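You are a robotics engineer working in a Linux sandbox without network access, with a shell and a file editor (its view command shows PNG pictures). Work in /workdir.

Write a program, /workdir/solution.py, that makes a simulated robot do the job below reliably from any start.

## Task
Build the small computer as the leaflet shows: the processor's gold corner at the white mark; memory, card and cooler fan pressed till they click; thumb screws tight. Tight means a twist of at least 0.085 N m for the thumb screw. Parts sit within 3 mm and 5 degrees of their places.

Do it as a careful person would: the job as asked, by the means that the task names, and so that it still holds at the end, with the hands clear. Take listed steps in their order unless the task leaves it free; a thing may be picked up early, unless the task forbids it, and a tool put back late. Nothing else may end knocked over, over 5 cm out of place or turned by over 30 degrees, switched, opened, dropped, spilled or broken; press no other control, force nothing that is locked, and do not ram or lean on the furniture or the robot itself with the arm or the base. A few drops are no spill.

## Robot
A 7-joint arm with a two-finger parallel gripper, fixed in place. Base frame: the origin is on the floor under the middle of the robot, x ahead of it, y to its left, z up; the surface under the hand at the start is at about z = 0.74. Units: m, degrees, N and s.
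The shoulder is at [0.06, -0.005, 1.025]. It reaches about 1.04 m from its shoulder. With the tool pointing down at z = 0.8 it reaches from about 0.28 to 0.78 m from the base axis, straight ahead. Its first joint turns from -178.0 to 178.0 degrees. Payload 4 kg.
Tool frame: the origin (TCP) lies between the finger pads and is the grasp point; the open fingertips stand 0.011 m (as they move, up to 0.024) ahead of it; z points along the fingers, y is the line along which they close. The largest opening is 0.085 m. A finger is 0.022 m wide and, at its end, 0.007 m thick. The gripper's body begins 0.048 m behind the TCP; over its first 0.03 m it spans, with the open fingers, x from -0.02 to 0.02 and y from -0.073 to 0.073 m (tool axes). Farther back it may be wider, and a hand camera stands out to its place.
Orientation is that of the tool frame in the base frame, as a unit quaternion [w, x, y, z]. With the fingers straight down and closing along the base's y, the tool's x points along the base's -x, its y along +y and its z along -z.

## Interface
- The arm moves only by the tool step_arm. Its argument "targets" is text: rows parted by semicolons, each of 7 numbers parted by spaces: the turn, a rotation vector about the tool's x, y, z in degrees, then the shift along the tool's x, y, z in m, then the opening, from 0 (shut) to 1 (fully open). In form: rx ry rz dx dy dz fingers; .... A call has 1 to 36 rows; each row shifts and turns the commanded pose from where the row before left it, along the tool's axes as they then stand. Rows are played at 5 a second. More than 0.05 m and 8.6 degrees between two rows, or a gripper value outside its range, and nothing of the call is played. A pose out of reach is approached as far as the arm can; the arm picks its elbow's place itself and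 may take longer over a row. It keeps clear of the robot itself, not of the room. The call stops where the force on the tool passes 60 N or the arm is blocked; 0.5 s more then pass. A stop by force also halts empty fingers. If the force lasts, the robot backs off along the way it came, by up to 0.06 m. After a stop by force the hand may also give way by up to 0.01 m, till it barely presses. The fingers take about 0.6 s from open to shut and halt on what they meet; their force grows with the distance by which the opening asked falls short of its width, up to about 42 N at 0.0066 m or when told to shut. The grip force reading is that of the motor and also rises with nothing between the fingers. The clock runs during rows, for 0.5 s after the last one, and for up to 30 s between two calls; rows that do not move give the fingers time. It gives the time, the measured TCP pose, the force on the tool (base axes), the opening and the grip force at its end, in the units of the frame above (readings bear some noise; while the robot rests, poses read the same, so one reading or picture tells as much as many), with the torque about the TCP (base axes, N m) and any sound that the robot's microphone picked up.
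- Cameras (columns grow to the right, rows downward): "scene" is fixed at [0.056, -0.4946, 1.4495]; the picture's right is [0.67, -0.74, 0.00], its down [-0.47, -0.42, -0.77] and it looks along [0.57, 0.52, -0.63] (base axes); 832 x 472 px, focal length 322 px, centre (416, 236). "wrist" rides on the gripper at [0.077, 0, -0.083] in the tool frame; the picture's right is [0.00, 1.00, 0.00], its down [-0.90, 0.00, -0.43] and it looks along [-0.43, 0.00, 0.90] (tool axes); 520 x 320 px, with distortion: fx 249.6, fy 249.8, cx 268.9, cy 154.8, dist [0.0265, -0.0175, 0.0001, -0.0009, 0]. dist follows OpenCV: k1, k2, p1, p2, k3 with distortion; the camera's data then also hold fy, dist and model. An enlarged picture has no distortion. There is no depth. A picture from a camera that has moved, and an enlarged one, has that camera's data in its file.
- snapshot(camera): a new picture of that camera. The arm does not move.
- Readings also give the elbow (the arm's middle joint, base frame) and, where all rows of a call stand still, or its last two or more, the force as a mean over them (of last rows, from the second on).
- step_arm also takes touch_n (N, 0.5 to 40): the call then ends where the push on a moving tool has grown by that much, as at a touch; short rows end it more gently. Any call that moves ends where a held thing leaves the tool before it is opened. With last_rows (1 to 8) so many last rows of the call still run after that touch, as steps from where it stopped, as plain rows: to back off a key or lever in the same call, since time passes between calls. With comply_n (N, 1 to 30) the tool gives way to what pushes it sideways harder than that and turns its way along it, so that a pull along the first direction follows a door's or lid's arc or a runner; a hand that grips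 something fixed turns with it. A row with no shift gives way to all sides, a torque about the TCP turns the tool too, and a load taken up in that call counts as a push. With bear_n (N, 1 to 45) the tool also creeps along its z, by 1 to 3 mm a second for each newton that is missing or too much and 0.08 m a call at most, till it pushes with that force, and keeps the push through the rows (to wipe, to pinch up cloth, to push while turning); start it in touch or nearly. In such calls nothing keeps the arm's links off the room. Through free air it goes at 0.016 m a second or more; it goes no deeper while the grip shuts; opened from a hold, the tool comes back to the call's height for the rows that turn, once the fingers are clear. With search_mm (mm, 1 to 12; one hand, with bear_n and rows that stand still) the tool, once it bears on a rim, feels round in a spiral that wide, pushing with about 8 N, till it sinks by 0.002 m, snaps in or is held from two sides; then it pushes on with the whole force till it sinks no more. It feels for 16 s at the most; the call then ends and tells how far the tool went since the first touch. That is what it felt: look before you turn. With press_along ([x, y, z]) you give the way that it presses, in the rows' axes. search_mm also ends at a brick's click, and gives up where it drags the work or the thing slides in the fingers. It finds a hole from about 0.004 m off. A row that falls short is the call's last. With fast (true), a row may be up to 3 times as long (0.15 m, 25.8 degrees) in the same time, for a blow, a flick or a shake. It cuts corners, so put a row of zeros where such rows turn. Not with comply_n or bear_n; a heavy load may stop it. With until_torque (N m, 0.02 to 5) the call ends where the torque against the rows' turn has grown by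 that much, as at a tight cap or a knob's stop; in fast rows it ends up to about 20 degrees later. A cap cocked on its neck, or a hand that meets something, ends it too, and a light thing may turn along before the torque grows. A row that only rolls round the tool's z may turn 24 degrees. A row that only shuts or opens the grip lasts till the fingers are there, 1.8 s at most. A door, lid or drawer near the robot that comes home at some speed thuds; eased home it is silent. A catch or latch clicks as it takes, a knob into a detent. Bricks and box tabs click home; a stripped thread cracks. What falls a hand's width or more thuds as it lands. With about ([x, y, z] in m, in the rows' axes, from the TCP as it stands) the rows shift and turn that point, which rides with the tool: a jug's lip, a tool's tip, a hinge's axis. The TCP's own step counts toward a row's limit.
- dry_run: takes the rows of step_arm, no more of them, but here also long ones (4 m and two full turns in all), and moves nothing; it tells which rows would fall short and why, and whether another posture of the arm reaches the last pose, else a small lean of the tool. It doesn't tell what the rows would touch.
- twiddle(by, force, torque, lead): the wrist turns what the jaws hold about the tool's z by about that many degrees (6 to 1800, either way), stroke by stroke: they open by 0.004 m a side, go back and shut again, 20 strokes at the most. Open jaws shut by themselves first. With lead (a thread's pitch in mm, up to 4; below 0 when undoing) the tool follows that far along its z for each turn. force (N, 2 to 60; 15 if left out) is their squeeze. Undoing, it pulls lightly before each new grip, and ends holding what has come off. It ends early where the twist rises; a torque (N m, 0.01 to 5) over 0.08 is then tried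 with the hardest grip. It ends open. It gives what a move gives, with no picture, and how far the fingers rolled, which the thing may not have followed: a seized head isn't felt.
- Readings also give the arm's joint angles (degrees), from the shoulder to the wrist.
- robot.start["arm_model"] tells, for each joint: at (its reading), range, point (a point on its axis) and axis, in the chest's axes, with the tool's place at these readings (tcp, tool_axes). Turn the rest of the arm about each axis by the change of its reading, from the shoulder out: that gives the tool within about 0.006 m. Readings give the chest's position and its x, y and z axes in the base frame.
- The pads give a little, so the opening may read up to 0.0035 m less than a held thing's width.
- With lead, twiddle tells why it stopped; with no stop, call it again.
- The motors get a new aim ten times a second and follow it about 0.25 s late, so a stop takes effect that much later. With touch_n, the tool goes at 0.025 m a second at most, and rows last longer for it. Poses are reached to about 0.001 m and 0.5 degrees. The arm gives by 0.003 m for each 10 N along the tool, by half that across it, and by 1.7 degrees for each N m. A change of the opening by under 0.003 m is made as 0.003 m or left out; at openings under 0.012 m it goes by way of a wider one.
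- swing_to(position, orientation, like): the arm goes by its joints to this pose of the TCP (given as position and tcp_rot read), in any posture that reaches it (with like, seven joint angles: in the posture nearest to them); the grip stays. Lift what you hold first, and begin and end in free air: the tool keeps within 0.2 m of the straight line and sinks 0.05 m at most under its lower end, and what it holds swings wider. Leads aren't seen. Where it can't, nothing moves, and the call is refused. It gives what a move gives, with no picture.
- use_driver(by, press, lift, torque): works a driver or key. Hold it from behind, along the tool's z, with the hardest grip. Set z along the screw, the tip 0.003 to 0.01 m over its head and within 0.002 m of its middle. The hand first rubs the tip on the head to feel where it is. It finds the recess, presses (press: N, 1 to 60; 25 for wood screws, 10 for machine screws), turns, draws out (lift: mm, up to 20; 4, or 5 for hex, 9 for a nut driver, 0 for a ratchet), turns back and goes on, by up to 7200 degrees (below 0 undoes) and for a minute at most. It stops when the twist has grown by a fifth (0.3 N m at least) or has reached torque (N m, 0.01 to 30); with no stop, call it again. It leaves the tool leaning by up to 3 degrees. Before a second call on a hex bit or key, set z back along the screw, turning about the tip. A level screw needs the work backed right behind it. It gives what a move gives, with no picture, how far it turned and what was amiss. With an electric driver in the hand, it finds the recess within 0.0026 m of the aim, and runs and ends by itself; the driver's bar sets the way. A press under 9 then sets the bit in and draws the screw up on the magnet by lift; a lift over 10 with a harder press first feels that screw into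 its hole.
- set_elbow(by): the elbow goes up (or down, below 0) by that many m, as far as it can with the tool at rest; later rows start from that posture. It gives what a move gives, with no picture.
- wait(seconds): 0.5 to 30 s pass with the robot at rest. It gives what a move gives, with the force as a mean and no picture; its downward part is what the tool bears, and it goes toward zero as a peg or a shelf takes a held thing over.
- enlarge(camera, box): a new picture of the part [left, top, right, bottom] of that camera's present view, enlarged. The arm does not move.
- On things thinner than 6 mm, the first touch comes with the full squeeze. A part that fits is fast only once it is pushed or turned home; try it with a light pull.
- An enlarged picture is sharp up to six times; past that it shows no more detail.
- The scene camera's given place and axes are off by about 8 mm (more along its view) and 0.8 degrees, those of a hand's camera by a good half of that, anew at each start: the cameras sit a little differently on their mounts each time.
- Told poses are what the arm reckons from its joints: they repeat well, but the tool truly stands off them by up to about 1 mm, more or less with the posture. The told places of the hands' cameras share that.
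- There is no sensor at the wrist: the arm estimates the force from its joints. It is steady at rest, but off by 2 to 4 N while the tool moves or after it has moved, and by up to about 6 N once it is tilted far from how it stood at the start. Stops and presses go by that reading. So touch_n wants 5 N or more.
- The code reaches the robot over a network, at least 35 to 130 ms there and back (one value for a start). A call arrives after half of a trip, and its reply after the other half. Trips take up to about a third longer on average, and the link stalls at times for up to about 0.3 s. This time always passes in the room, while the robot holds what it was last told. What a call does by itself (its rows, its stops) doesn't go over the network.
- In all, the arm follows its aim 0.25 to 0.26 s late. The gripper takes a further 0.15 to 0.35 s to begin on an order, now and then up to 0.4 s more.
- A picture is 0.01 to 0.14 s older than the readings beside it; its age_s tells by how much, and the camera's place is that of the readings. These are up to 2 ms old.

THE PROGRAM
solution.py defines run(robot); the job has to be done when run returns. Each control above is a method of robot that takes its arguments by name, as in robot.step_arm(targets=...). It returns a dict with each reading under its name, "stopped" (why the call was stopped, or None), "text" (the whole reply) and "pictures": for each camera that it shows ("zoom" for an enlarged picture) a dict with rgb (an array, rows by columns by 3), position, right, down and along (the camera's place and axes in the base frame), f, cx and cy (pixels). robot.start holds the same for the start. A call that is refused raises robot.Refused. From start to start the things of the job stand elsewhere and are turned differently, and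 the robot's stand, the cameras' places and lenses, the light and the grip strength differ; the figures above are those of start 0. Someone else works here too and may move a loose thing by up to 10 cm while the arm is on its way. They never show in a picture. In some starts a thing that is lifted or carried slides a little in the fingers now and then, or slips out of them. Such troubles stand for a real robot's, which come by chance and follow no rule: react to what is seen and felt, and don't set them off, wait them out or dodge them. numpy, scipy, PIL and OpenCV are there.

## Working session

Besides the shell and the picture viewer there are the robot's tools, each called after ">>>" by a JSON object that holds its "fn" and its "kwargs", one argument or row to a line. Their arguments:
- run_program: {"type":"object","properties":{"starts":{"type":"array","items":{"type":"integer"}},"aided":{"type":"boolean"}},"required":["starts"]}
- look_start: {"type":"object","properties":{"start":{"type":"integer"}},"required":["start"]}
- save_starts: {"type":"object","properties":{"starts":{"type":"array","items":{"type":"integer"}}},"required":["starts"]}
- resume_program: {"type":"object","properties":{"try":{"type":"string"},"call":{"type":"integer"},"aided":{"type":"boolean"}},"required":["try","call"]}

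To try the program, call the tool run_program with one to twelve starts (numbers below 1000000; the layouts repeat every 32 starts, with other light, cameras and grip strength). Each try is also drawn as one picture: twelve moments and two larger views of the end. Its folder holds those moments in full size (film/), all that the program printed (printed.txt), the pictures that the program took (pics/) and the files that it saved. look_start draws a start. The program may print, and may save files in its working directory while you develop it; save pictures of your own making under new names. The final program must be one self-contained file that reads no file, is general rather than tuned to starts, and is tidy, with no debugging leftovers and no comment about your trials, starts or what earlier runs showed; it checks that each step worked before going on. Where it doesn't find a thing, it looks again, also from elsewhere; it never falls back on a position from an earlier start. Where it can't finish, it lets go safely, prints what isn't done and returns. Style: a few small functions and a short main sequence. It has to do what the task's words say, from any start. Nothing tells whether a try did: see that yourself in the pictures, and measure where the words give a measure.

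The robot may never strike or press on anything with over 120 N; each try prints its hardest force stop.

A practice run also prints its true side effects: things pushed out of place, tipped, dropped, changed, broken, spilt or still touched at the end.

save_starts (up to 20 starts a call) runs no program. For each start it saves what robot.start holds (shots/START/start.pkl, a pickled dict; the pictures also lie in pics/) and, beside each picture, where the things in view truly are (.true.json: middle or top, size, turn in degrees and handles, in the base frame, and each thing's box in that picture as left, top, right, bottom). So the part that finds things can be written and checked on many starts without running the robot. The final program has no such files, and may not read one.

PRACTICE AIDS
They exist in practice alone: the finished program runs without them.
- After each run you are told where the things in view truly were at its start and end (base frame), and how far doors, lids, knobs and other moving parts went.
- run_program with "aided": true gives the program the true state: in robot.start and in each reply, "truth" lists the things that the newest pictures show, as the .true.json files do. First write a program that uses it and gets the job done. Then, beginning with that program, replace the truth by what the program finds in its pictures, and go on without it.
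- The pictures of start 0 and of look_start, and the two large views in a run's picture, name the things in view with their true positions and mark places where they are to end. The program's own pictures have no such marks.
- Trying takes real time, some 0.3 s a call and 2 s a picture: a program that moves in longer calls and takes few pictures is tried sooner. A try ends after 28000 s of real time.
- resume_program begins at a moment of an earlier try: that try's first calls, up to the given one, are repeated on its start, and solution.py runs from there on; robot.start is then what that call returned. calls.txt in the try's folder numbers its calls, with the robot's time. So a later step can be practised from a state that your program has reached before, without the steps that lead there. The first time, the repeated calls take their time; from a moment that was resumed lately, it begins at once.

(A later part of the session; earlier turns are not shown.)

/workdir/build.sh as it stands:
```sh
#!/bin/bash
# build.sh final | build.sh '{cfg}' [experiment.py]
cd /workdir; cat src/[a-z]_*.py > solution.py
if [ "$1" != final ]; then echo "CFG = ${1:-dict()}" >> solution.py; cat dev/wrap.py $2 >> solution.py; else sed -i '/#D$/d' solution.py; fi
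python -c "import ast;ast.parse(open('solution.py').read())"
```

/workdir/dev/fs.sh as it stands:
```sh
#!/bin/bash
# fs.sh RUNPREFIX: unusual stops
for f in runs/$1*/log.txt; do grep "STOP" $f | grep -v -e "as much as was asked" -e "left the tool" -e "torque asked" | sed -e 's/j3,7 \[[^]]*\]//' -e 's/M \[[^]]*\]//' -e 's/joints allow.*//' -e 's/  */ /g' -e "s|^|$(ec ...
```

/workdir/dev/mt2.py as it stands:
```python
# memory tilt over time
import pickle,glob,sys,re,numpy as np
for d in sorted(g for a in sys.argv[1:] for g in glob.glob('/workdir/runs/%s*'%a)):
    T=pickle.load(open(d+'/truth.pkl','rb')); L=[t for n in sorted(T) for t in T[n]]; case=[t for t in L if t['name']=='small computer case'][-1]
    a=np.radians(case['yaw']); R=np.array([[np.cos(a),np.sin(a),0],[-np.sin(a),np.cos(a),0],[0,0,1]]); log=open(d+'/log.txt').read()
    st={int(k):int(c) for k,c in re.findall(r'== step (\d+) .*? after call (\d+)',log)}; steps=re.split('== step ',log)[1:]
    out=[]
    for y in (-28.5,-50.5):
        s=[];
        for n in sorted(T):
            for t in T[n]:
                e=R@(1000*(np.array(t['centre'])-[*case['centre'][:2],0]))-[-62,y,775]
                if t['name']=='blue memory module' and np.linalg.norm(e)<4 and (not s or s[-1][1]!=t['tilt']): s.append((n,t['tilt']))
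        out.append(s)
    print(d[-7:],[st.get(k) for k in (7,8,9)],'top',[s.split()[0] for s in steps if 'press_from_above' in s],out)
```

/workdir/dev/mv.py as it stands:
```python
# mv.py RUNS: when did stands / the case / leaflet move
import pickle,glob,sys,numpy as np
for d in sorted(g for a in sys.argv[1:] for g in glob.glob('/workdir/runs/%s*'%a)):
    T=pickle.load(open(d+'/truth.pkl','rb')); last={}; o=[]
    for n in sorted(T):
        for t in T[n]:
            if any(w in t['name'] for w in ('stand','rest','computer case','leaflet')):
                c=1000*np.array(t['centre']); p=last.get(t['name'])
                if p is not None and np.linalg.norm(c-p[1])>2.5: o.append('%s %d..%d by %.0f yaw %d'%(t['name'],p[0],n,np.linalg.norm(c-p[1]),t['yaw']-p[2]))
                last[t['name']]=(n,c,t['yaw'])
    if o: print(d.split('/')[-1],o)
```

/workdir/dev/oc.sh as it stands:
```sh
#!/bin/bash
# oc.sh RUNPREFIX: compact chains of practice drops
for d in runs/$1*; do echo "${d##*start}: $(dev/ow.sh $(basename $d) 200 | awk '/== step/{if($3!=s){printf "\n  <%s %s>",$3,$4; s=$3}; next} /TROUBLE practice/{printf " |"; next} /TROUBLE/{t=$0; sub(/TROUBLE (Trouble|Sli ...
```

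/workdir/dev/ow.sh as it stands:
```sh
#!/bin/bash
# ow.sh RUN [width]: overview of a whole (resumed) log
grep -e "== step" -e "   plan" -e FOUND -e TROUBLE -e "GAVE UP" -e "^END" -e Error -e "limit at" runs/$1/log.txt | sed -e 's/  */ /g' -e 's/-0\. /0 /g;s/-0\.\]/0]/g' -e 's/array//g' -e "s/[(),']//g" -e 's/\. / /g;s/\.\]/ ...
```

```bash
cd /workdir && export OMP_NUM_THREADS=1 && python dev/ck.py runs/042_* 2>&1 | cut -c1-220 | head -40; python dev/mt2.py runs/042_* 2>&1 | cut -c1-200 | head -30; python dev/mv.py runs/042_* 2>&1 | cut -c1-200 | head -20
```

```text
(no output)
```

```bash
cd /workdir && bash dev/fs.sh 042 2>&1 | cut -c1-220 | head -30; bash dev/oc.sh 042 2>&1 | cut -c1-400 | head -50
```

```text
108 c88 152s lower<insert<insert 4 {'bear_n': 10, 'search_mm': 3} [282.1 496.5 799.4] F [0.5, 0.9, -0.9] w 13.9 g 41.0 STOP stopped in row 4: it sank and bears again, or is held from two sides; the commanded pose is now 
108 c435 1121s lower<insert<insert 4 {'bear_n': 10, 'search_mm': 3} [533.3 372.5 786. ] F [1.2, 1.1, -2.9] w 55.9 g 40.3 STOP stopped in row 4: it sank and bears again, or is held from two sides; the commanded pose is no
109 c304 892s shift<press<press_from_above 7 [490.9 19.4 814.8] F [-1.9, 0.5, 2.3] w 0.0 g 39.4 STOP stopped in row 2: the force on the tool passed its limit at 83 N (the readings are from after the stop); the commanded 
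110 c378 1015s shift<press<press_from_above 7 [316.4 416.3 814.9] F [-1.1, -0.1, 4.1] w 0.0 g 31.6 STOP stopped in row 5: the force on the tool passed its limit at 93 N (the readings are from after the stop); the command
111 c63 112s lower<insert<insert 4 {'bear_n': 10, 'search_mm': 3} [323.5 484.7 786.5] F [2.0, -0.9, -0.7] w 24.0 g 39.6 STOP stopped in row 4: it sank and bears again, or is held from two sides; the commanded pose is now
111 c123 391s lower<insert<insert 4 {'bear_n': 10, 'search_mm': 3} [441.5 438.5 800.1] F [1.0, 0.2, 1.4] w 14.1 g 40.0 STOP stopped in row 4: it sank and bears again, or is held from two sides; the commanded pose is now 
111 c504 1441s lower<insert<insert 4 {'bear_n': 10, 'search_mm': 3} [377.5 312.5 813.2] F [2.0, -1.3, 1.6] w 14.7 g 39.8 STOP stopped in row 4: it sank and bears again, or is held from two sides; the commanded pose is no
113 c278 844s lower<insert<insert 4 {'bear_n': 10, 'search_mm': 3} [405.1 440.4 801.1] F [0.3, -0.6, 1.1] w 4.7 g 37.1 STOP stopped in row 4: it sank and bears again, or is held from two sides; the commanded pose is now 
114 c115 370s lower<insert<insert 4 {'bear_n': 10, 'search_mm': 3} [441. 438.1 799.5] F [-0.8, -0.9, 0.9] w 13.9 g 41.1 STOP stopped in row 4: it sank and bears again, or is held from two sides; the commanded pose is now
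96 c436 1324s lower<insert<insert 4 {'bear_n': 10, 'search_mm': 3} [438.6 4.8 813. ] F [-1.0, 0.5, -1.5] w 14.8 g 40.8 STOP stopped in row 4: it sank and bears again, or is held from two sides; the commanded pose is now 
108:  G
  <1 thumb> G
  <2 thumb> G
  <3 processor> G
  <4 heatsink> G
  <5 cooler> G
  <6 card> G
  <7 memory> G
  <8 memory> G
  <9 power> G
  <10 cage> G
  <11 thumb> G
  <12 case> G
  <13 drive> G
  <14 drive> G
109:  G
  <1 thumb> G
  <2 thumb> G
  <3 processor> G
  <4 heatsink> G
  <5 cooler> G
  <6 card> G
  <7 memory> G !FORCE c304!
  <8 memory> G
  <9 power> G
  <10 cage> G
  <11 thumb> G
  <12 case> T [SLIP c438] f1:90 G
  <13 drive> G [SLIP c495] f2:1 G
  <14 drive> G
110:  G
  <1 thumb> G
  <2 thumb> G
  <3 processor> G
  <4 heatsink> G
  <5 cooler> G
  <6 card> G
  <7 memory> G
  <8 memory> G !FORCE c378!
  <9 power> G
  <10 cage> G
  <11 thumb> G
  <12 case> G
  <13 drive> G
  <14 drive> G
111:  G
  <1 thumb> G
  <2 thumb> G
  <3 processor> G
  <4 heatsink> G
```

```bash
cd /workdir && cat dev/ck.py | cut -c1-220 | head -50; cat dev/mt2.py | cut -c1-200 | head -20
```

```text
# ck.py RUNPREFIX...: end state of aided runs against the leaflet
import pickle,glob,sys,re,numpy as np
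W={'small mainboard':([(-68,9.5,770)],360),'new processor':([(-54,27.5,763)],360),'small heatsink':([(-54,27.5,782)],180),'cooler fan':([(-54,27.5,801)],90),'network card':([(-129.5,47.5,784)],360),
'blue memory module':([(-62,-28.5,775),(-62,-50.5,775)],360),'slim power unit':([(121,22,769)],360),'twin drive cage':([(53,22,779)],360),'white case fan':([(53,-80,778)],360),'small hard drive':([(40.5,38,794),(65.5,38,
'thumb screw':([(-145,-67.5,765),(9,53.5,765),(53,-40,765)],1)}
for d in sorted(g for a in sys.argv[1:] for g in glob.glob('/workdir/runs/%s*'%a)):
    T=pickle.load(open(d+'/truth.pkl','rb')); L=[t for n in sorted(T) for t in T[n]]; case=[t for t in L if t['name']=='small computer case'][-1]
    a=np.radians(case['yaw']); R=np.array([[np.cos(a),np.sin(a),0],[-np.sin(a),np.cos(a),0],[0,0,1]]); bad=[]; worst=0
    for name,(spots,sym) in W.items():
        for s in spots:
            c=[(R@(1000*(np.array(t['centre'])-[*case['centre'][:2],0]))-s,t) for t in L if t['name']==name]; c=[x for x in c if np.linalg.norm(x[0])<11]
            if not c: bad.append(name+' MISSING'); continue
            e,t=c[-1]; y=(t['yaw']-case['yaw']+sym/2)%sym-sym/2; worst=max(worst,np.linalg.norm(e))
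            if np.linalg.norm(e)>2.5 or abs(y)>3 or t['tilt']>2: bad.append('%s %s yaw %d tilt %d'%(name,e.round(1),y,t['tilt']))
    log=open(d+'/log.txt').read(); steps=re.split('== step ',log)[1:]
    print(d.split('/')[-1],'OK' if not bad else bad,'worst %.1f'%worst,'snaps',[s.split()[0] for s in steps if re.search('heard[^|]*(snap|click)',s)],'tight',[s.split()[0] for s in steps if 'torque asked' in s],'sounds',
# memory tilt over time
import pickle,glob,sys,re,numpy as np
for d in sorted(g for a in sys.argv[1:] for g in glob.glob('/workdir/runs/%s*'%a)):
    T=pickle.load(open(d+'/truth.pkl','rb')); L=[t for n in sorted(T) for t in T[n]]; case=[t for t in L if t['name']=='small computer case'][-1]
    a=np.radians(case['yaw']); R=np.array([[np.cos(a),np.sin(a),0],[-np.sin(a),np.cos(a),0],[0,0,1]]); log=open(d+'/log.txt').read()
    st={int(k):int(c) for k,c in re.findall(r'== step (\d+) .*? after call (\d+)',log)}; steps=re.split('== step ',log)[1:]
    out=[]
    for y in (-28.5,-50.5):
        s=[];
        for n in sorted(T):
            for t in T[n]:
                e=R@(1000*(np.array(t['centre'])-[*case['centre'][:2],0]))-[-62,y,775]
                if t['name']=='blue memory module' and np.linalg.norm(e)<4 and (not s or s[-1][1]!=t['tilt']): s.append((n,t['tilt']))
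        out.append(s)
    print(d[-7:],[st.get(k) for k in (7,8,9)],'top',[s.split()[0] for s in steps if 'press_from_above' in s],out)
```

```bash
cd /workdir && export OMP_NUM_THREADS=1 && python dev/ck.py 042 2>&1 | cut -c1-220 | head -40; python dev/mt2.py 042 2>&1 | cut -c1-200 | head -30; python dev/mv.py 042 2>&1 | cut -c1-200 | head -20; bash dev/oc.sh 042 | grep -v '> G$' | cut -c1-250 | head -50
```

```text
042_start108 OK worst 1.8 snaps ['5', '6', '7', '8'] tight ['1', '2', '11'] sounds set() slips 0
042_start109 OK worst 2.1 snaps ['5', '6', '7', '8'] tight ['1', '2', '11'] sounds {'thud '} slips 2
042_start110 OK worst 0.9 snaps ['5', '6', '7', '8'] tight ['1', '2', '11'] sounds set() slips 0
042_start111 OK worst 1.5 snaps ['5', '6', '7', '8'] tight ['1', '2', '11'] sounds set() slips 0
042_start112 OK worst 1.9 snaps ['5', '6', '7', '8'] tight ['1', '2', '11'] sounds set() slips 0
042_start113 OK worst 1.6 snaps ['5', '6', '7', '8'] tight ['1', '2', '11'] sounds set() slips 0
042_start114 OK worst 1.4 snaps ['5', '6', '7', '8'] tight ['1', '2', '11'] sounds set() slips 0
042_start115 OK worst 1.5 snaps ['5', '6', '7', '8'] tight ['1', '2', '11'] sounds set() slips 0
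042_start96 OK worst 1.1 snaps ['5', '6', '7', '8'] tight ['1', '2', '11'] sounds set() slips 0
042_start97 OK worst 1.8 snaps ['5', '6', '7', '8'] tight ['1', '2', '11'] sounds set() slips 1
042_start98 OK worst 1.7 snaps ['5', '6', '7', '8'] tight ['1', '2', '11'] sounds set() slips 0
042_start99 OK worst 1.4 snaps ['5', '6', '7', '8'] tight ['1', '2', '11'] sounds {'thud '} slips 1
tart108 [301, 359, 414] top ['5', '6', '7', '8'] [[(345, 0), (346, 1), (352, 0)], [(401, 0), (402, 2), (407, 0)]]
tart109 [265, 320, 349] top ['6', '7'] [[(304, 1), (313, 2), (338, 1)], [(341, 1), (342, 0)]]
tart110 [285, 336, 391] top ['5', '6', '7', '8'] [[(323, 2), (324, 4), (329, 1), (464, 0)], [(378, 0), (384, 1), (466, 0)]]
tart111 [305, 340, 371] top ['6'] [[(332, 1), (333, 0)], [(363, 1), (364, 0)]]
tart112 [269, 326, 360] top ['6', '7'] [[(313, 1), (314, 2), (346, 1)], [(352, 1), (353, 0)]]
tart113 [259, 313, 370] top ['6', '8'] [[(305, 1), (306, 0)], [(357, 1), (363, 0)]]
tart114 [292, 330, 383] top ['5', '6', '8'] [[(322, 1), (323, 0), (377, 1)], [(370, 0)]]
tart115 [255, 286, 318] top [] [[(278, 1), (280, 0)], [(310, 1), (311, 0)]]
start96 [268, 298, 327] top ['6'] [[(290, 1), (291, 0)], [(319, 1), (321, 0)]]
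start97 [294, 349, 380] top ['6', '7'] [[(335, 0), (336, 2), (342, 0)], [(372, 0)]]
start98 [272, 327, 381] top ['6', '7', '8'] [[(314, 1), (315, 2), (316, 3), (320, 0)], [(368, 1), (369, 2), (374, 1), (448, 0)]]
start99 [296, 350, 384] top ['6', '7'] [[(336, 1), (337, 4), (343, 0)], [(376, 1), (377, 0)]]
108:  G
109:  G
  <7 memory> G !FORCE c304!
  <12 case> T [SLIP c438] f1:90 G
  <13 drive> G [SLIP c495] f2:1 G
110:  G
  <8 memory> G !FORCE c378!
111:  G
  <9 power> T f1:1 G
112:  G
113:  G
114:  G
115:  G
  <10 cage> T f1:0 G
96:  G
97:  G
  <3 processor> G [SLIP c142] f1:26 G
98:  G
99:  G
  <4 heatsink> G [SLIP c169] f1:0 G
```

```bash
cd /workdir && ./build.sh final && wc solution.py && grep -n "note(\|_dbg\|_L\b\|CFG\|truth\|pickle\|open(" solution.py | cut -c1-200 | head; python -m pyflakes solution.py 2>&1 | head; sed -n 1,330p solution.py | cut -c1-200
```

```text
  1932  13058 101602 solution.py
python3.13: No module named pyflakes
"""Builds the small computer in the order of its leaflet.

Every part is described by a few coloured prisms. Parts are found, and measured
on the table, in the hand and in their places, by fitting those prisms to
pictures of the hand camera. Lengths are in mm, angles in degrees, and a pose
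is a 4 x 4 matrix.
"""
from collections import namedtuple
from contextlib import suppress
from functools import lru_cache
from itertools import product

import cv2
import numpy as np
from scipy.optimize import least_squares
from scipy.spatial.distance import cdist
from scipy.spatial.transform import Rotation

TABLE_Z, FLOOR_Z = 740.0, 748.0
SHOULDER = np.array([60.0, 0.0, 1025.0])


# ---------------------------------------------------------------- geometry

def frame(x=0.0, y=0.0, z=0.0, rx=0.0, ry=0.0, rz=0.0):
    """The pose with this shift and this rotation vector."""
    pose = np.eye(4)
    pose[:3, :3] = Rotation.from_rotvec([rx, ry, rz], degrees=True).as_matrix()
    pose[:3, 3] = x, y, z
    return pose


def offsets(pose):
    """The six numbers from which frame() makes this pose."""
    return np.r_[pose[:3, 3], Rotation.from_matrix(pose[:3, :3]).as_rotvec(degrees=True)]


inv = np.linalg.inv
norm = np.linalg.norm


def moved(pose, points):
    return np.asarray(points) @ pose[:3, :3].T + pose[:3, 3]


def wrapped(angle):
    return (angle + 180.0) % 360.0 - 180.0


def yaw_of(pose):
    return np.degrees(np.arctan2(pose[1, 0], pose[0, 0]))


def bearing(point):
    return np.degrees(np.arctan2(point[..., 1] - SHOULDER[1], point[..., 0] - SHOULDER[0]))


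def raised(pose, height):
    return frame(z=height) @ pose


Solid = namedtuple("Solid", "normals limits starts ends colour")


def prism(corners, z0, z1, colour):
    """An upright solid on a convex, counter-clockwise outline."""
    corners = np.array(corners, float)
    sides = np.roll(corners, -1, 0) - corners
    out = np.c_[sides[:, 1], -sides[:, 0]] / norm(sides, axis=1)[:, None]
    low, high = (np.c_[corners, np.full(len(corners), z)] for z in (z0, z1))
    return Solid(normals=np.r_[np.c_[out, np.zeros(len(out))], [[0, 0, 1], [0, 0, -1]]],
                 limits=np.r_[(out * corners).sum(1), z1, -z0],
                 starts=np.r_[high, low, low],
                 ends=np.r_[np.roll(high, -1, 0), np.roll(low, -1, 0), high],
                 colour=np.array(colour, float))


def box(x0, x1, y0, y1, z0, z1, colour):
    (x0, x1), (y0, y1) = sorted((x0, x1)), sorted((y0, y1))
    return prism([(x0, y0), (x1, y0), (x1, y1), (x0, y1)], z0, z1, colour)


def disc(x, y, radius, z0, z1, colour, sides=20):
    turn = np.arange(sides) * 2 * np.pi / sides
    return prism(np.c_[x + radius * np.cos(turn), y + radius * np.sin(turn)], z0, z1, colour)


def placed(solids, pose):
    """The solids, carried to the pose."""
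    return [Solid(normals, solid.limits + normals @ pose[:3, 3], moved(pose, solid.starts), moved(pose, solid.ends),
                  solid.colour) for solid in solids for normals in [solid.normals @ pose[:3, :3].T]]


def corners(solids, pose=np.eye(4)):
    return moved(pose, np.concatenate([solid.starts for solid in solids]))


def extent(solids, pose=np.eye(4)):
    """The low and the high corner of the box round the solids."""
    points = corners(solids, pose)
    return np.array([points.min(0), points.max(0)])


def middle_of(solids):
    return extent(solids).mean(0)


def footprint(solids, pose):
    return cv2.convexHull(corners(solids, pose)[:, :2].astype(np.float32))


def edge_points(solids, spacing=4.0):
    starts, ends = corners(solids), np.concatenate([solid.ends for solid in solids])
    return np.concatenate([np.linspace(a, b, 2 + int(min(norm(b - a) / spacing, 100))) for a, b in zip(starts, ends)])


def distance(points, solids):
    """Roughly how far the nearest of a set of points lies outside the solids; for several sets, for each."""
    columns = np.ascontiguousarray(np.swapaxes(points, -1, -2))
    return np.min([(solid.normals @ columns - solid.limits[:, None]).max(-2).min(-1) for solid in solids], 0, initial=np.inf)


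# ---------------------------------------------------------------- the parts

TABLE = np.array([160.0, 165.0, 155.0])
GREEN, LEAF, MINT, TEAL = (52, 82, 52), (80, 132, 88), (82, 158, 108), (120, 139, 137)
BLUE, AZURE, PURPLE, RED, PINK = (55, 76, 130), (58, 97, 165), (145, 100, 143), (182, 62, 53), (148, 86, 77)
YELLOW, GOLD, BRASS, BRONZE = (245, 205, 70), (200, 175, 100), (205, 165, 65), (105, 85, 48)
BLACK, DARK, SHADED, STEEL, GREY = (50, 48, 45), (94, 93, 92), (135, 130, 120), (160, 150, 135), (165, 166, 164)
SLATE, SILVER, CREAM, WHITE, GLARE = (140, 143, 146), (200, 197, 190), (205, 192, 168), (232, 227, 217), (400, 390, 370)
BOTH = (-1, 1)
SIDEWAYS = frame(rx=90) @ frame(ry=90)


def guides(x, y, a, b, along_a, along_b, height, colour):
    """Four angles, 3 thick, round the corners of a rectangle with half sides a and b."""
    return [solid for i in BOTH for j in BOTH for solid in (
        box(x + i * a, x + i * (a + 3), y + j * (b + 3), y + j * (b - along_b), 0, height, colour),
        box(x + i * a, x + i * (a - along_a), y + j * b, y + j * (b + 3), 0, height, colour))]


def funnel(pose, inner, outer, length, height, chamfer, colour):
    """Two walls along the pose's x, bevelled towards the gap between them."""
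    shape = [(inner, 0), (outer, 0), (outer, height), (inner + chamfer, height), (inner, height - chamfer)]
    return [solid for turn in (0, 180)
            for solid in placed([prism(shape, -length, length, colour)], pose @ frame(rz=turn) @ SIDEWAYS)]


def slot(pose, length, post_height, colour):
    return [*funnel(pose, 1, 3.65, length, 7.4, 1.2, colour),
            *funnel(pose @ frame(rz=90), length, length + 3.6, 3.65, post_height, 1.55, CREAM)]


SCREW_HOLES = ((-145, -67.5), (9, 53.5), (53, -40))
CASE_PINS = ((10, -68.5), (-145, 86.5))
CASE = [
    box(-158, 158, -99, 99, -2.7, 0, GREY), box(-158, 158, 96, 99, 0, 62, GREY), box(-158, 158, -99, -96, 0, 16, GREY),
    *(box(side * 155, side * 158, -99, 99, 0, 16, GREY) for side in BOTH),
    *(disc(x, y, 5, 0, 8, BRASS, 6) for x, y in SCREW_HOLES + CASE_PINS),
    *(disc(x, y, 2.1, 0, 8.02, BLACK, 6) for x, y in SCREW_HOLES),
    *(disc(x, y, 2, 0, 12.6, BRASS, 10) for x, y in CASE_PINS),
    disc(-68, 9.5, 6, 0, 8, BLACK), *(box(33, 73, y, y + 8, 0, 8, GREY) for y in (-6, 74)),
    *guides(53, 38, 21.6, 54.6, 11, 11, 15.5, GREY), *guides(121, 22, 28.6, 70.6, 12, 12, 10.5, GREY),
    *guides(53, -80, 30.6, 8.1, 8, 8.1, 24, BLACK)]

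BOARD = [
    box(-85, 85, -85, 85, -1.6, 0, GREEN), prism([(-17.1, -13.1), (-0.8, -13.1), (-17.1, 3.3)], 0, 0.02, WHITE),
    *(disc(x, y, radius, 0, z, colour) for x, y in ((-77, 77), (77, 44), (-77, -77), (78, -78))
      for radius, z, colour in ((5.1, 0.02, GOLD), (2.5, 0.04, DARK))),
    *(box(x0, x1, 65, 84, 0, z, colour) for x0, x1, z, colour in (
        (-49, -33, 26, STEEL), (-30, -14, 16, STEEL), (-10, 22, 13, BLUE), (26, 42, 26, STEEL), (47, 60, 22, PINK))),
    *(disc(x, y, 3.2, 0, 7.5, WHITE, 12) for x, y in (
        *((-14 + 9 * k, 55) for k in range(6)), (-44, 46), (-44, 29), (-44, 20), (62, -12), (62, -21))),
    *(box(-50.05 + 3.73 * k, -48.35 + 3.73 * k, -20, 4, 0, 20, BLACK) for k in range(7)),
    box(-9, 37, -5, 41, 0, 2.9, BLACK), box(-2.9, 30.9, 1.1, 34.9, 0, 3, BRONZE), box(8.8, 19.2, 10.8, 25.2, 0, 3.1, BLACK),
    *(disc(x, 18, 2, 0, 18.4, STEEL, 10) for x in (-20, 48)), box(72.2, 81.8, -25.6, 17.6, 0, 11, CREAM),
    *slot(frame(6, -38), 66.95, 12.9, BLUE), *slot(frame(6, -60), 66.95, 12.9, BLUE), *slot(frame(-68, 36, rz=90), 22.6, 8.9, CREAM)]

SCREW = [disc(0, 0, 6.95, 18.1, 30, RED), disc(0, 0, 4.5, 7.9, 18.1, RED), disc(0, 0, 2.05, 1, 7.9, STEEL, 10)]
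PROCESSOR = [box(-18.9, 18.9, -18.8, 18.8, 0, 1.2, GREEN), box(-16.75, 16.75, -9.05, 9.05, 0, 1.8, CREAM),
             box(-14.8, 14.8, -15.3, 15.3, 0, 4.2, CREAM), prism([(-14.1, -14.45), (-3, -14.45), (-14.1, -3.3)], 0, 4.22, YELLOW),
             box(-17, 17, -17, 17, -0.02, 1, BRONZE), box(-5.2, 5.2, -7.2, 7.2, -0.04, 1, BLACK)]
HEATSINK = [box(-27, 27, -27, 27, 0, 4, DARK), box(-40.7, 40.7, -6.9, 6.9, 0, 2.8, SILVER),
            *(box(-27, 27, 6.5 * k - 1.05, 6.5 * k + 1.05, 0, 28, SILVER) for k in range(-4, 5)),
            *(disc(side * 34, 0, 2.8, 0, 2.82, DARK) for side in BOTH),
            *(disc(side * 20, side * 20, 1.9, 20, 31.6, CREAM, 10) for side in BOTH)]
COOLER = [box(-25, 25, -25, 25, 0, 15, BLACK), disc(0, 0, 9.2, 0, 15.2, MINT)]
CARD = [box(-0.75, 0.75, -44, 44, 8, 48, LEAF), box(0, 0.77, -26, 18, 35.7, 43.8, WHITE),
        box(-0.75, 0.75, -24, 20, 0, 9, LEAF), box(-0.77, 0.77, -23.3, 19.2, 0.1, 4.2, GOLD),
        box(0, 13, 24, 44, 12, 27, STEEL), box(0, 5, -38, -16, 12, 29.8, BLACK), box(0, 2.9, 2, 16, 14, 23.8, BLACK)]
MEMORY = [box(-66.6, 66.6, -0.68, 0.68, 0, 30, GREEN), box(-62.1, 62.1, -2.5, 2.5, 9, 31, AZURE),
          box(-56, -10, -2.52, 0, 13, 27.3, WHITE), box(-64.6, 64.6, -0.7, 0.7, 0.2, 3.4, GOLD)]
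POWER = [box(-27.9, 27.9, -69.9, 69.9, 0, 42, SILVER), box(-22, 22, -62.2, -30.1, 0, 42.02, YELLOW),
         box(-22, 22, -24.2, 16.1, 0, 42.02, WHITE), *(box(-20, 20, 26.1 + 6 * k, 29.1 + 6 * k, 0, 42.02, BLACK) for k in range(7))]
CAGE = [box(-20.9, 20.9, -53.9, 53.9, 0, 2, TEAL), box(-20.9, 20.9, -53.9, 53.9, 1, 3, BLACK),
        box(-9, 9, -87.3, -53, 0, 2, TEAL), disc(0, -78, 2.8, -0.02, 2.02, GREY),
        *funnel(frame(), 50.8, 54.1, 17.9, 46, 1.55, TEAL),
        *(wall for x in (-12.5, 12.5) for wall in funnel(frame(x, rz=90), 5.35, 8.55, 54.05, 46, 1.55, TEAL)),
        *(box(side * 21, side * 21.1, 12 * k - 42.1, 12 * k - 37.1, 13.8, 35.9, BLACK) for side in BOTH for k in range(7))]
DRIVE = [box(-4.63, 4.63, -49.8, 49.8, 0.3, 70, BLACK), box(0, 4.65, -48.2, 48.2, 2, 69.3, GREY),
         box(0, 4.67, -35, 35, 8, 50, WHITE), box(0, 4.67, -35, 35, 50, 63.5, PURPLE),
         box(-3.3, -1, -49.82, 0, 16, 50, GOLD)]
FAN = placed([box(-30, 30, -30, 30, -7.5, 7.5, WHITE), disc(0, 0, 28, -7.52, 7.52, SHADED),
              *(strut for side in BOTH for strut in placed([box(-28, 28, -1.5, 1.5, -7.53, 0, WHITE)], frame(rz=45 * side))),
              disc(0, 0, 12, -7.54, 7.54, WHITE), disc(0, 0, 11, 0, 7.56, SLATE)], frame(z=30, rx=90))
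LEAFLET = placed([box(-210, 210, 0, 3, 0, 297, GLARE)], frame(y=-96, z=2, rx=-27))
LEAFLET_SPACE = placed([prism([(-100, 0), (97, 0), (42, 270)], -212, 212, WHITE)], SIDEWAYS)
TABLE_TOP = [box(-620, 700, -250, 500, -40, -8, TABLE)]
SURROUNDINGS = [box(-900, -600, -600, 900, -8, 900, WHITE), box(690, 900, -250, 900, -8, 300, WHITE)]

# The fingers may close on a handle, a box, across the named axes, reaching down its sides by one of the depths.
Handle = namedtuple("Handle", "bounds across depths")
# A part lies on the table turned by one of its sides. On its stand it waits in the seats, whose slots also take it
# in other poses. Which way round it is shows best from the heading called front.
Kind = namedtuple("Kind", "solids handles sides symmetry stand seats slots front", defaults=(1, [], [frame()], [], None))
UP, OVER = [frame()], [frame(ry=180)]
ON_X, ON_Y = ([frame(ry=90 * side) for side in BOTH], [frame(rx=90 * side) for side in BOTH])
KINDS = {
    "mainboard": Kind(BOARD, [Handle((-50, -26, -20, 4, 0, 20), "xy", (16, 11))], UP, 1,
                      [box(-62, 62, -62, 62, 0, 14, DARK)], [frame(z=15.6)], UP),
    "power unit": Kind(POWER, [Handle((-28, 28, -70, 70, 0, 42), "xz", (24, 17))], UP + ON_X + ON_Y + OVER),
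    "memory": Kind(MEMORY, [Handle((-62, 62, -2.5, 2.5, 9, 31), "y", (14, 11)), Handle((-62, 62, -0.68, 0.68, 0, 9), "y", (8,)),
                            Handle((-62, 62, -2.5, 2.5, 0, 31), "z", (4.5,))], ON_Y, 1,
                   [box(-55, 55, -30, 30, 0, 13, DARK), *(box(-55, 55, y - 0.9, y + 0.9, 5, 13.02, BLACK) for y in (-16, 16))],
                   [frame(y=y, z=5) for y in (-16, 16)], UP + [frame(z=70.6, ry=3) @ side @ frame(z=-15.5) for side in ON_X], 90),
    "thumb screw": Kind(SCREW, [Handle((-7, 7, -7, 7, 18, 30), "y", (9, 12.5)), Handle((-7, 7, -7, 7, 0.5, 30), "z", (11,))],
                        [frame(z=7, ry=90), frame(z=7, ry=127.5)] + OVER, 12,
                        [box(-60, 60, -18, 18, 0, 16, DARK)], [frame(x=x, z=8) for x in (-42, 0, 42)], UP),
    "cooler fan": Kind(COOLER, [Handle((-25, 25, -25, 25, 0, 15), "yz", (11,))], UP + OVER + ON_X[:1], 4),
    "processor": Kind(PROCESSOR, [Handle((-14.8, 14.8, -15.4, 15.4, 1.2, 4.2), "y", (2.8,)),
                                  Handle((-14.8, 14.8, -15.4, 15.4, 1.8, 4.2), "x", (2.2,)),
                                  Handle((-18.8, 18.8, -18.8, 18.8, 0, 1.2), "yx", (3.8,))],
                      UP + OVER + [frame(rx=75) @ frame(rz=turn) for turn in range(0, 360, 90)], 1,
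                      [box(-25, 25, -25, 25, 0, 3.2, DARK), box(-12, 12, -12, 12, 0, 14, DARK)], [frame(z=14)], UP),
    "cage": Kind(CAGE, [Handle((-21, 21, -54, 54, 0, 46), "xz", (22, 15))], UP + ON_X + ON_Y[:1] + OVER),
    "drive": Kind(DRIVE, [Handle((-4.7, 4.7, -50, 50, 0, 70), "x", (18, 13, 9, 7)), Handle((-4.7, 4.7, -50, 50, 0, 70), "z", (8.5,))],
                  ON_X + UP + ON_Y, 1, [box(-31, 31, -40, 40, 0, 23, DARK)], [frame(x=x, z=5) for x in (-17, 17)],
                  UP + [frame(z=49.8) @ side @ frame(z=-35) for side in ON_Y], 0),
    "heatsink": Kind(HEATSINK, [Handle((-27, 27, -27, 27, 0, 28), "yxz", (16,))], UP + ON_Y[:1] + OVER, 2),
    "case fan": Kind(FAN, [Handle((-30, 30, -7.5, 7.5, 0, 60), "yxz", (20, 13))], UP + ON_Y + ON_X + OVER, front=90),
    "card": Kind(CARD, [Handle((-0.75, 0.75, -44, 44, 8, 48), "x", (15, 11)), Handle((0.75, 13, 24, 44, 12, 27), "yz", (11, 8)),
                        Handle((-0.75, 0.75, -24, 20, 0, 48), "z", (6,))], ON_X, 1,
                 [box(-14, 14, -25, 35, 0, 12, DARK), box(-0.9, 0.9, -25, 35, 5, 12.02, BLACK)],
                 [frame(y=-0.5, z=4.8, ry=2.2)], [frame(ry=-2.2), frame(ry=-2.2) @ frame(0, 29, 45.2, rx=90)], 0)}

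# A part goes to its place on its host. It meets guides at the entry height above that place. Below the seated
# height it only waits for its fastening; for the snug length before that, it goes on only under a push.
Step = namedtuple("Step", "name host place entry seated fastening snug", defaults=(None, 0))
STEPS = [
    Step("mainboard", "case", frame(-67.5, 9.4, 9.6), 8, 2.6),
    Step("thumb screw", "case", frame(*SCREW_HOLES[0], 1.6), 9, 7.2, "screw"),
    Step("thumb screw", "case", frame(*SCREW_HOLES[1], 1.6), 9, 7.2, "screw"),
    Step("processor", "mainboard", frame(14, 18, 3), 4, 2.6),
    Step("heatsink", "mainboard", frame(14, 18, 7.1), 15, 5),
    Step("cooler fan", "heatsink", frame(0, 0, 28), 6.5, 4, "click"),
    Step("card", "mainboard", frame(-68, 38, 2.2), 7, 3.6, "click"),
    Step("memory", "mainboard", frame(6, -38, 2.2), 11, 6.8, "click", 3.7),
    Step("memory", "mainboard", frame(6, -60, 2.2), 11, 6.8, "click", 3.7),
    Step("power unit", "case", frame(121, 22, 0), 13, 5),
    Step("cage", "case", frame(53, 38, 8), 10, 4),
    Step("thumb screw", "case", frame(*SCREW_HOLES[2], 2), 9, 7.2, "screw"),
    Step("case fan", "case", frame(53, -80, 0), 26, 8),
    Step("drive", "cage", frame(-12.5, 0, 3), 43, 8),
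    Step("drive", "cage", frame(12.5, 0, 3), 43, 8)]


def turns_of(name):
    """The turns that leave a part as it was."""
    return [frame(rz=turn) for turn in range(0, 360, 360 // KINDS[name].symmetry)]


def lying(name, side):
    """The part over the origin, turned by the side and lifted by its shift off the plane z = 0."""
    low, high = extent(KINDS[name].solids, side)
    return frame(*-(low + high)[:2] / 2, side[2, 3] - low[2]) @ side


# ---------------------------------------------------------------- the hand

PAD_EDGE = [(11, -37.5), (11, -3.6), (10.5, -1.8), (9.2, -0.5), (7.4, 0)]
PAD = PAD_EDGE + [(-x, z) for x, z in PAD_EDGE[::-1]]


def fingertip(width):
    """How far ahead of the TCP the fingers end at this opening."""
    return 11 + np.sqrt(57.15 ** 2 - (width / 2 - 5) ** 2) - 43.15


def pads(width):
    pad = placed([prism(PAD, 0, 1.5, BLACK), prism(PAD, 1.5, 6.6, DARK)], frame(0, -width / 2, fingertip(width), rx=90))
    return pad + placed(pad, frame(rz=180))


def pad_points(tools, widths):
    """Points on the ends of the pads, for each of the tool's poses and openings."""
    x, z, y, side = np.array([(*corner, y, side) for corner in PAD + [(0, 0)] for y in (0, 6.6) for side in BOTH]).T
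    points = np.stack(np.broadcast_arrays(x, side * (y + widths[:, None] / 2), z + fingertip(widths)[:, None], 1), 1)
    return np.swapaxes(tools[:, :3] @ points, 1, 2)


def gripper(width):
    """The gripper behind its pads, in the tool's frame."""
    y, z = width / 2, fingertip(width)
    backing = [(y + 5, z - 53), (y + 32, z - 53), (y + 30, z - 45), (y + 13, z - 10), (y + 11, z - 5), (y + 5, z - 5)]
    links = [(5, -95), (64, -95), (max(y + 32.5, 64.5), -60), (y + 32, z - 47), (y + 15, z - 38), (y + 1, z - 38)]
    finger = placed([prism(backing, -8, 8, BLACK), prism(links, -19, 19, BLACK)], SIDEWAYS)
    return [*finger, *placed(finger, frame(rz=180)), disc(0, 0, 46, -330, -78, BLACK, 12)]


def hand(width):
    return pads(width) + gripper(width)


CAMERAS = [box(40, 103, -17, 17, -118, -75, BLACK), box(0, 82, -48, 48, -178, -135, WHITE)]


# ---------------------------------------------------------------- measuring in pictures

def camera_pose(data):
    pose = frame(*1000 * np.array(data["position"]))
    pose[:3, :3] = Rotation.from_matrix(np.c_[data["right"], data["down"], data["along"]]).as_matrix()
    return pose


class Picture:
    """An undistorted picture, with the camera's pose as told and as corrected by its mount."""

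    def __init__(self, data, mount, blockers=()):
        self.rgb = data["rgb"].astype(np.float32)
        self.focal, self.centre = data["f"], np.array([data["cx"], data["cy"]]) - 0.5
```

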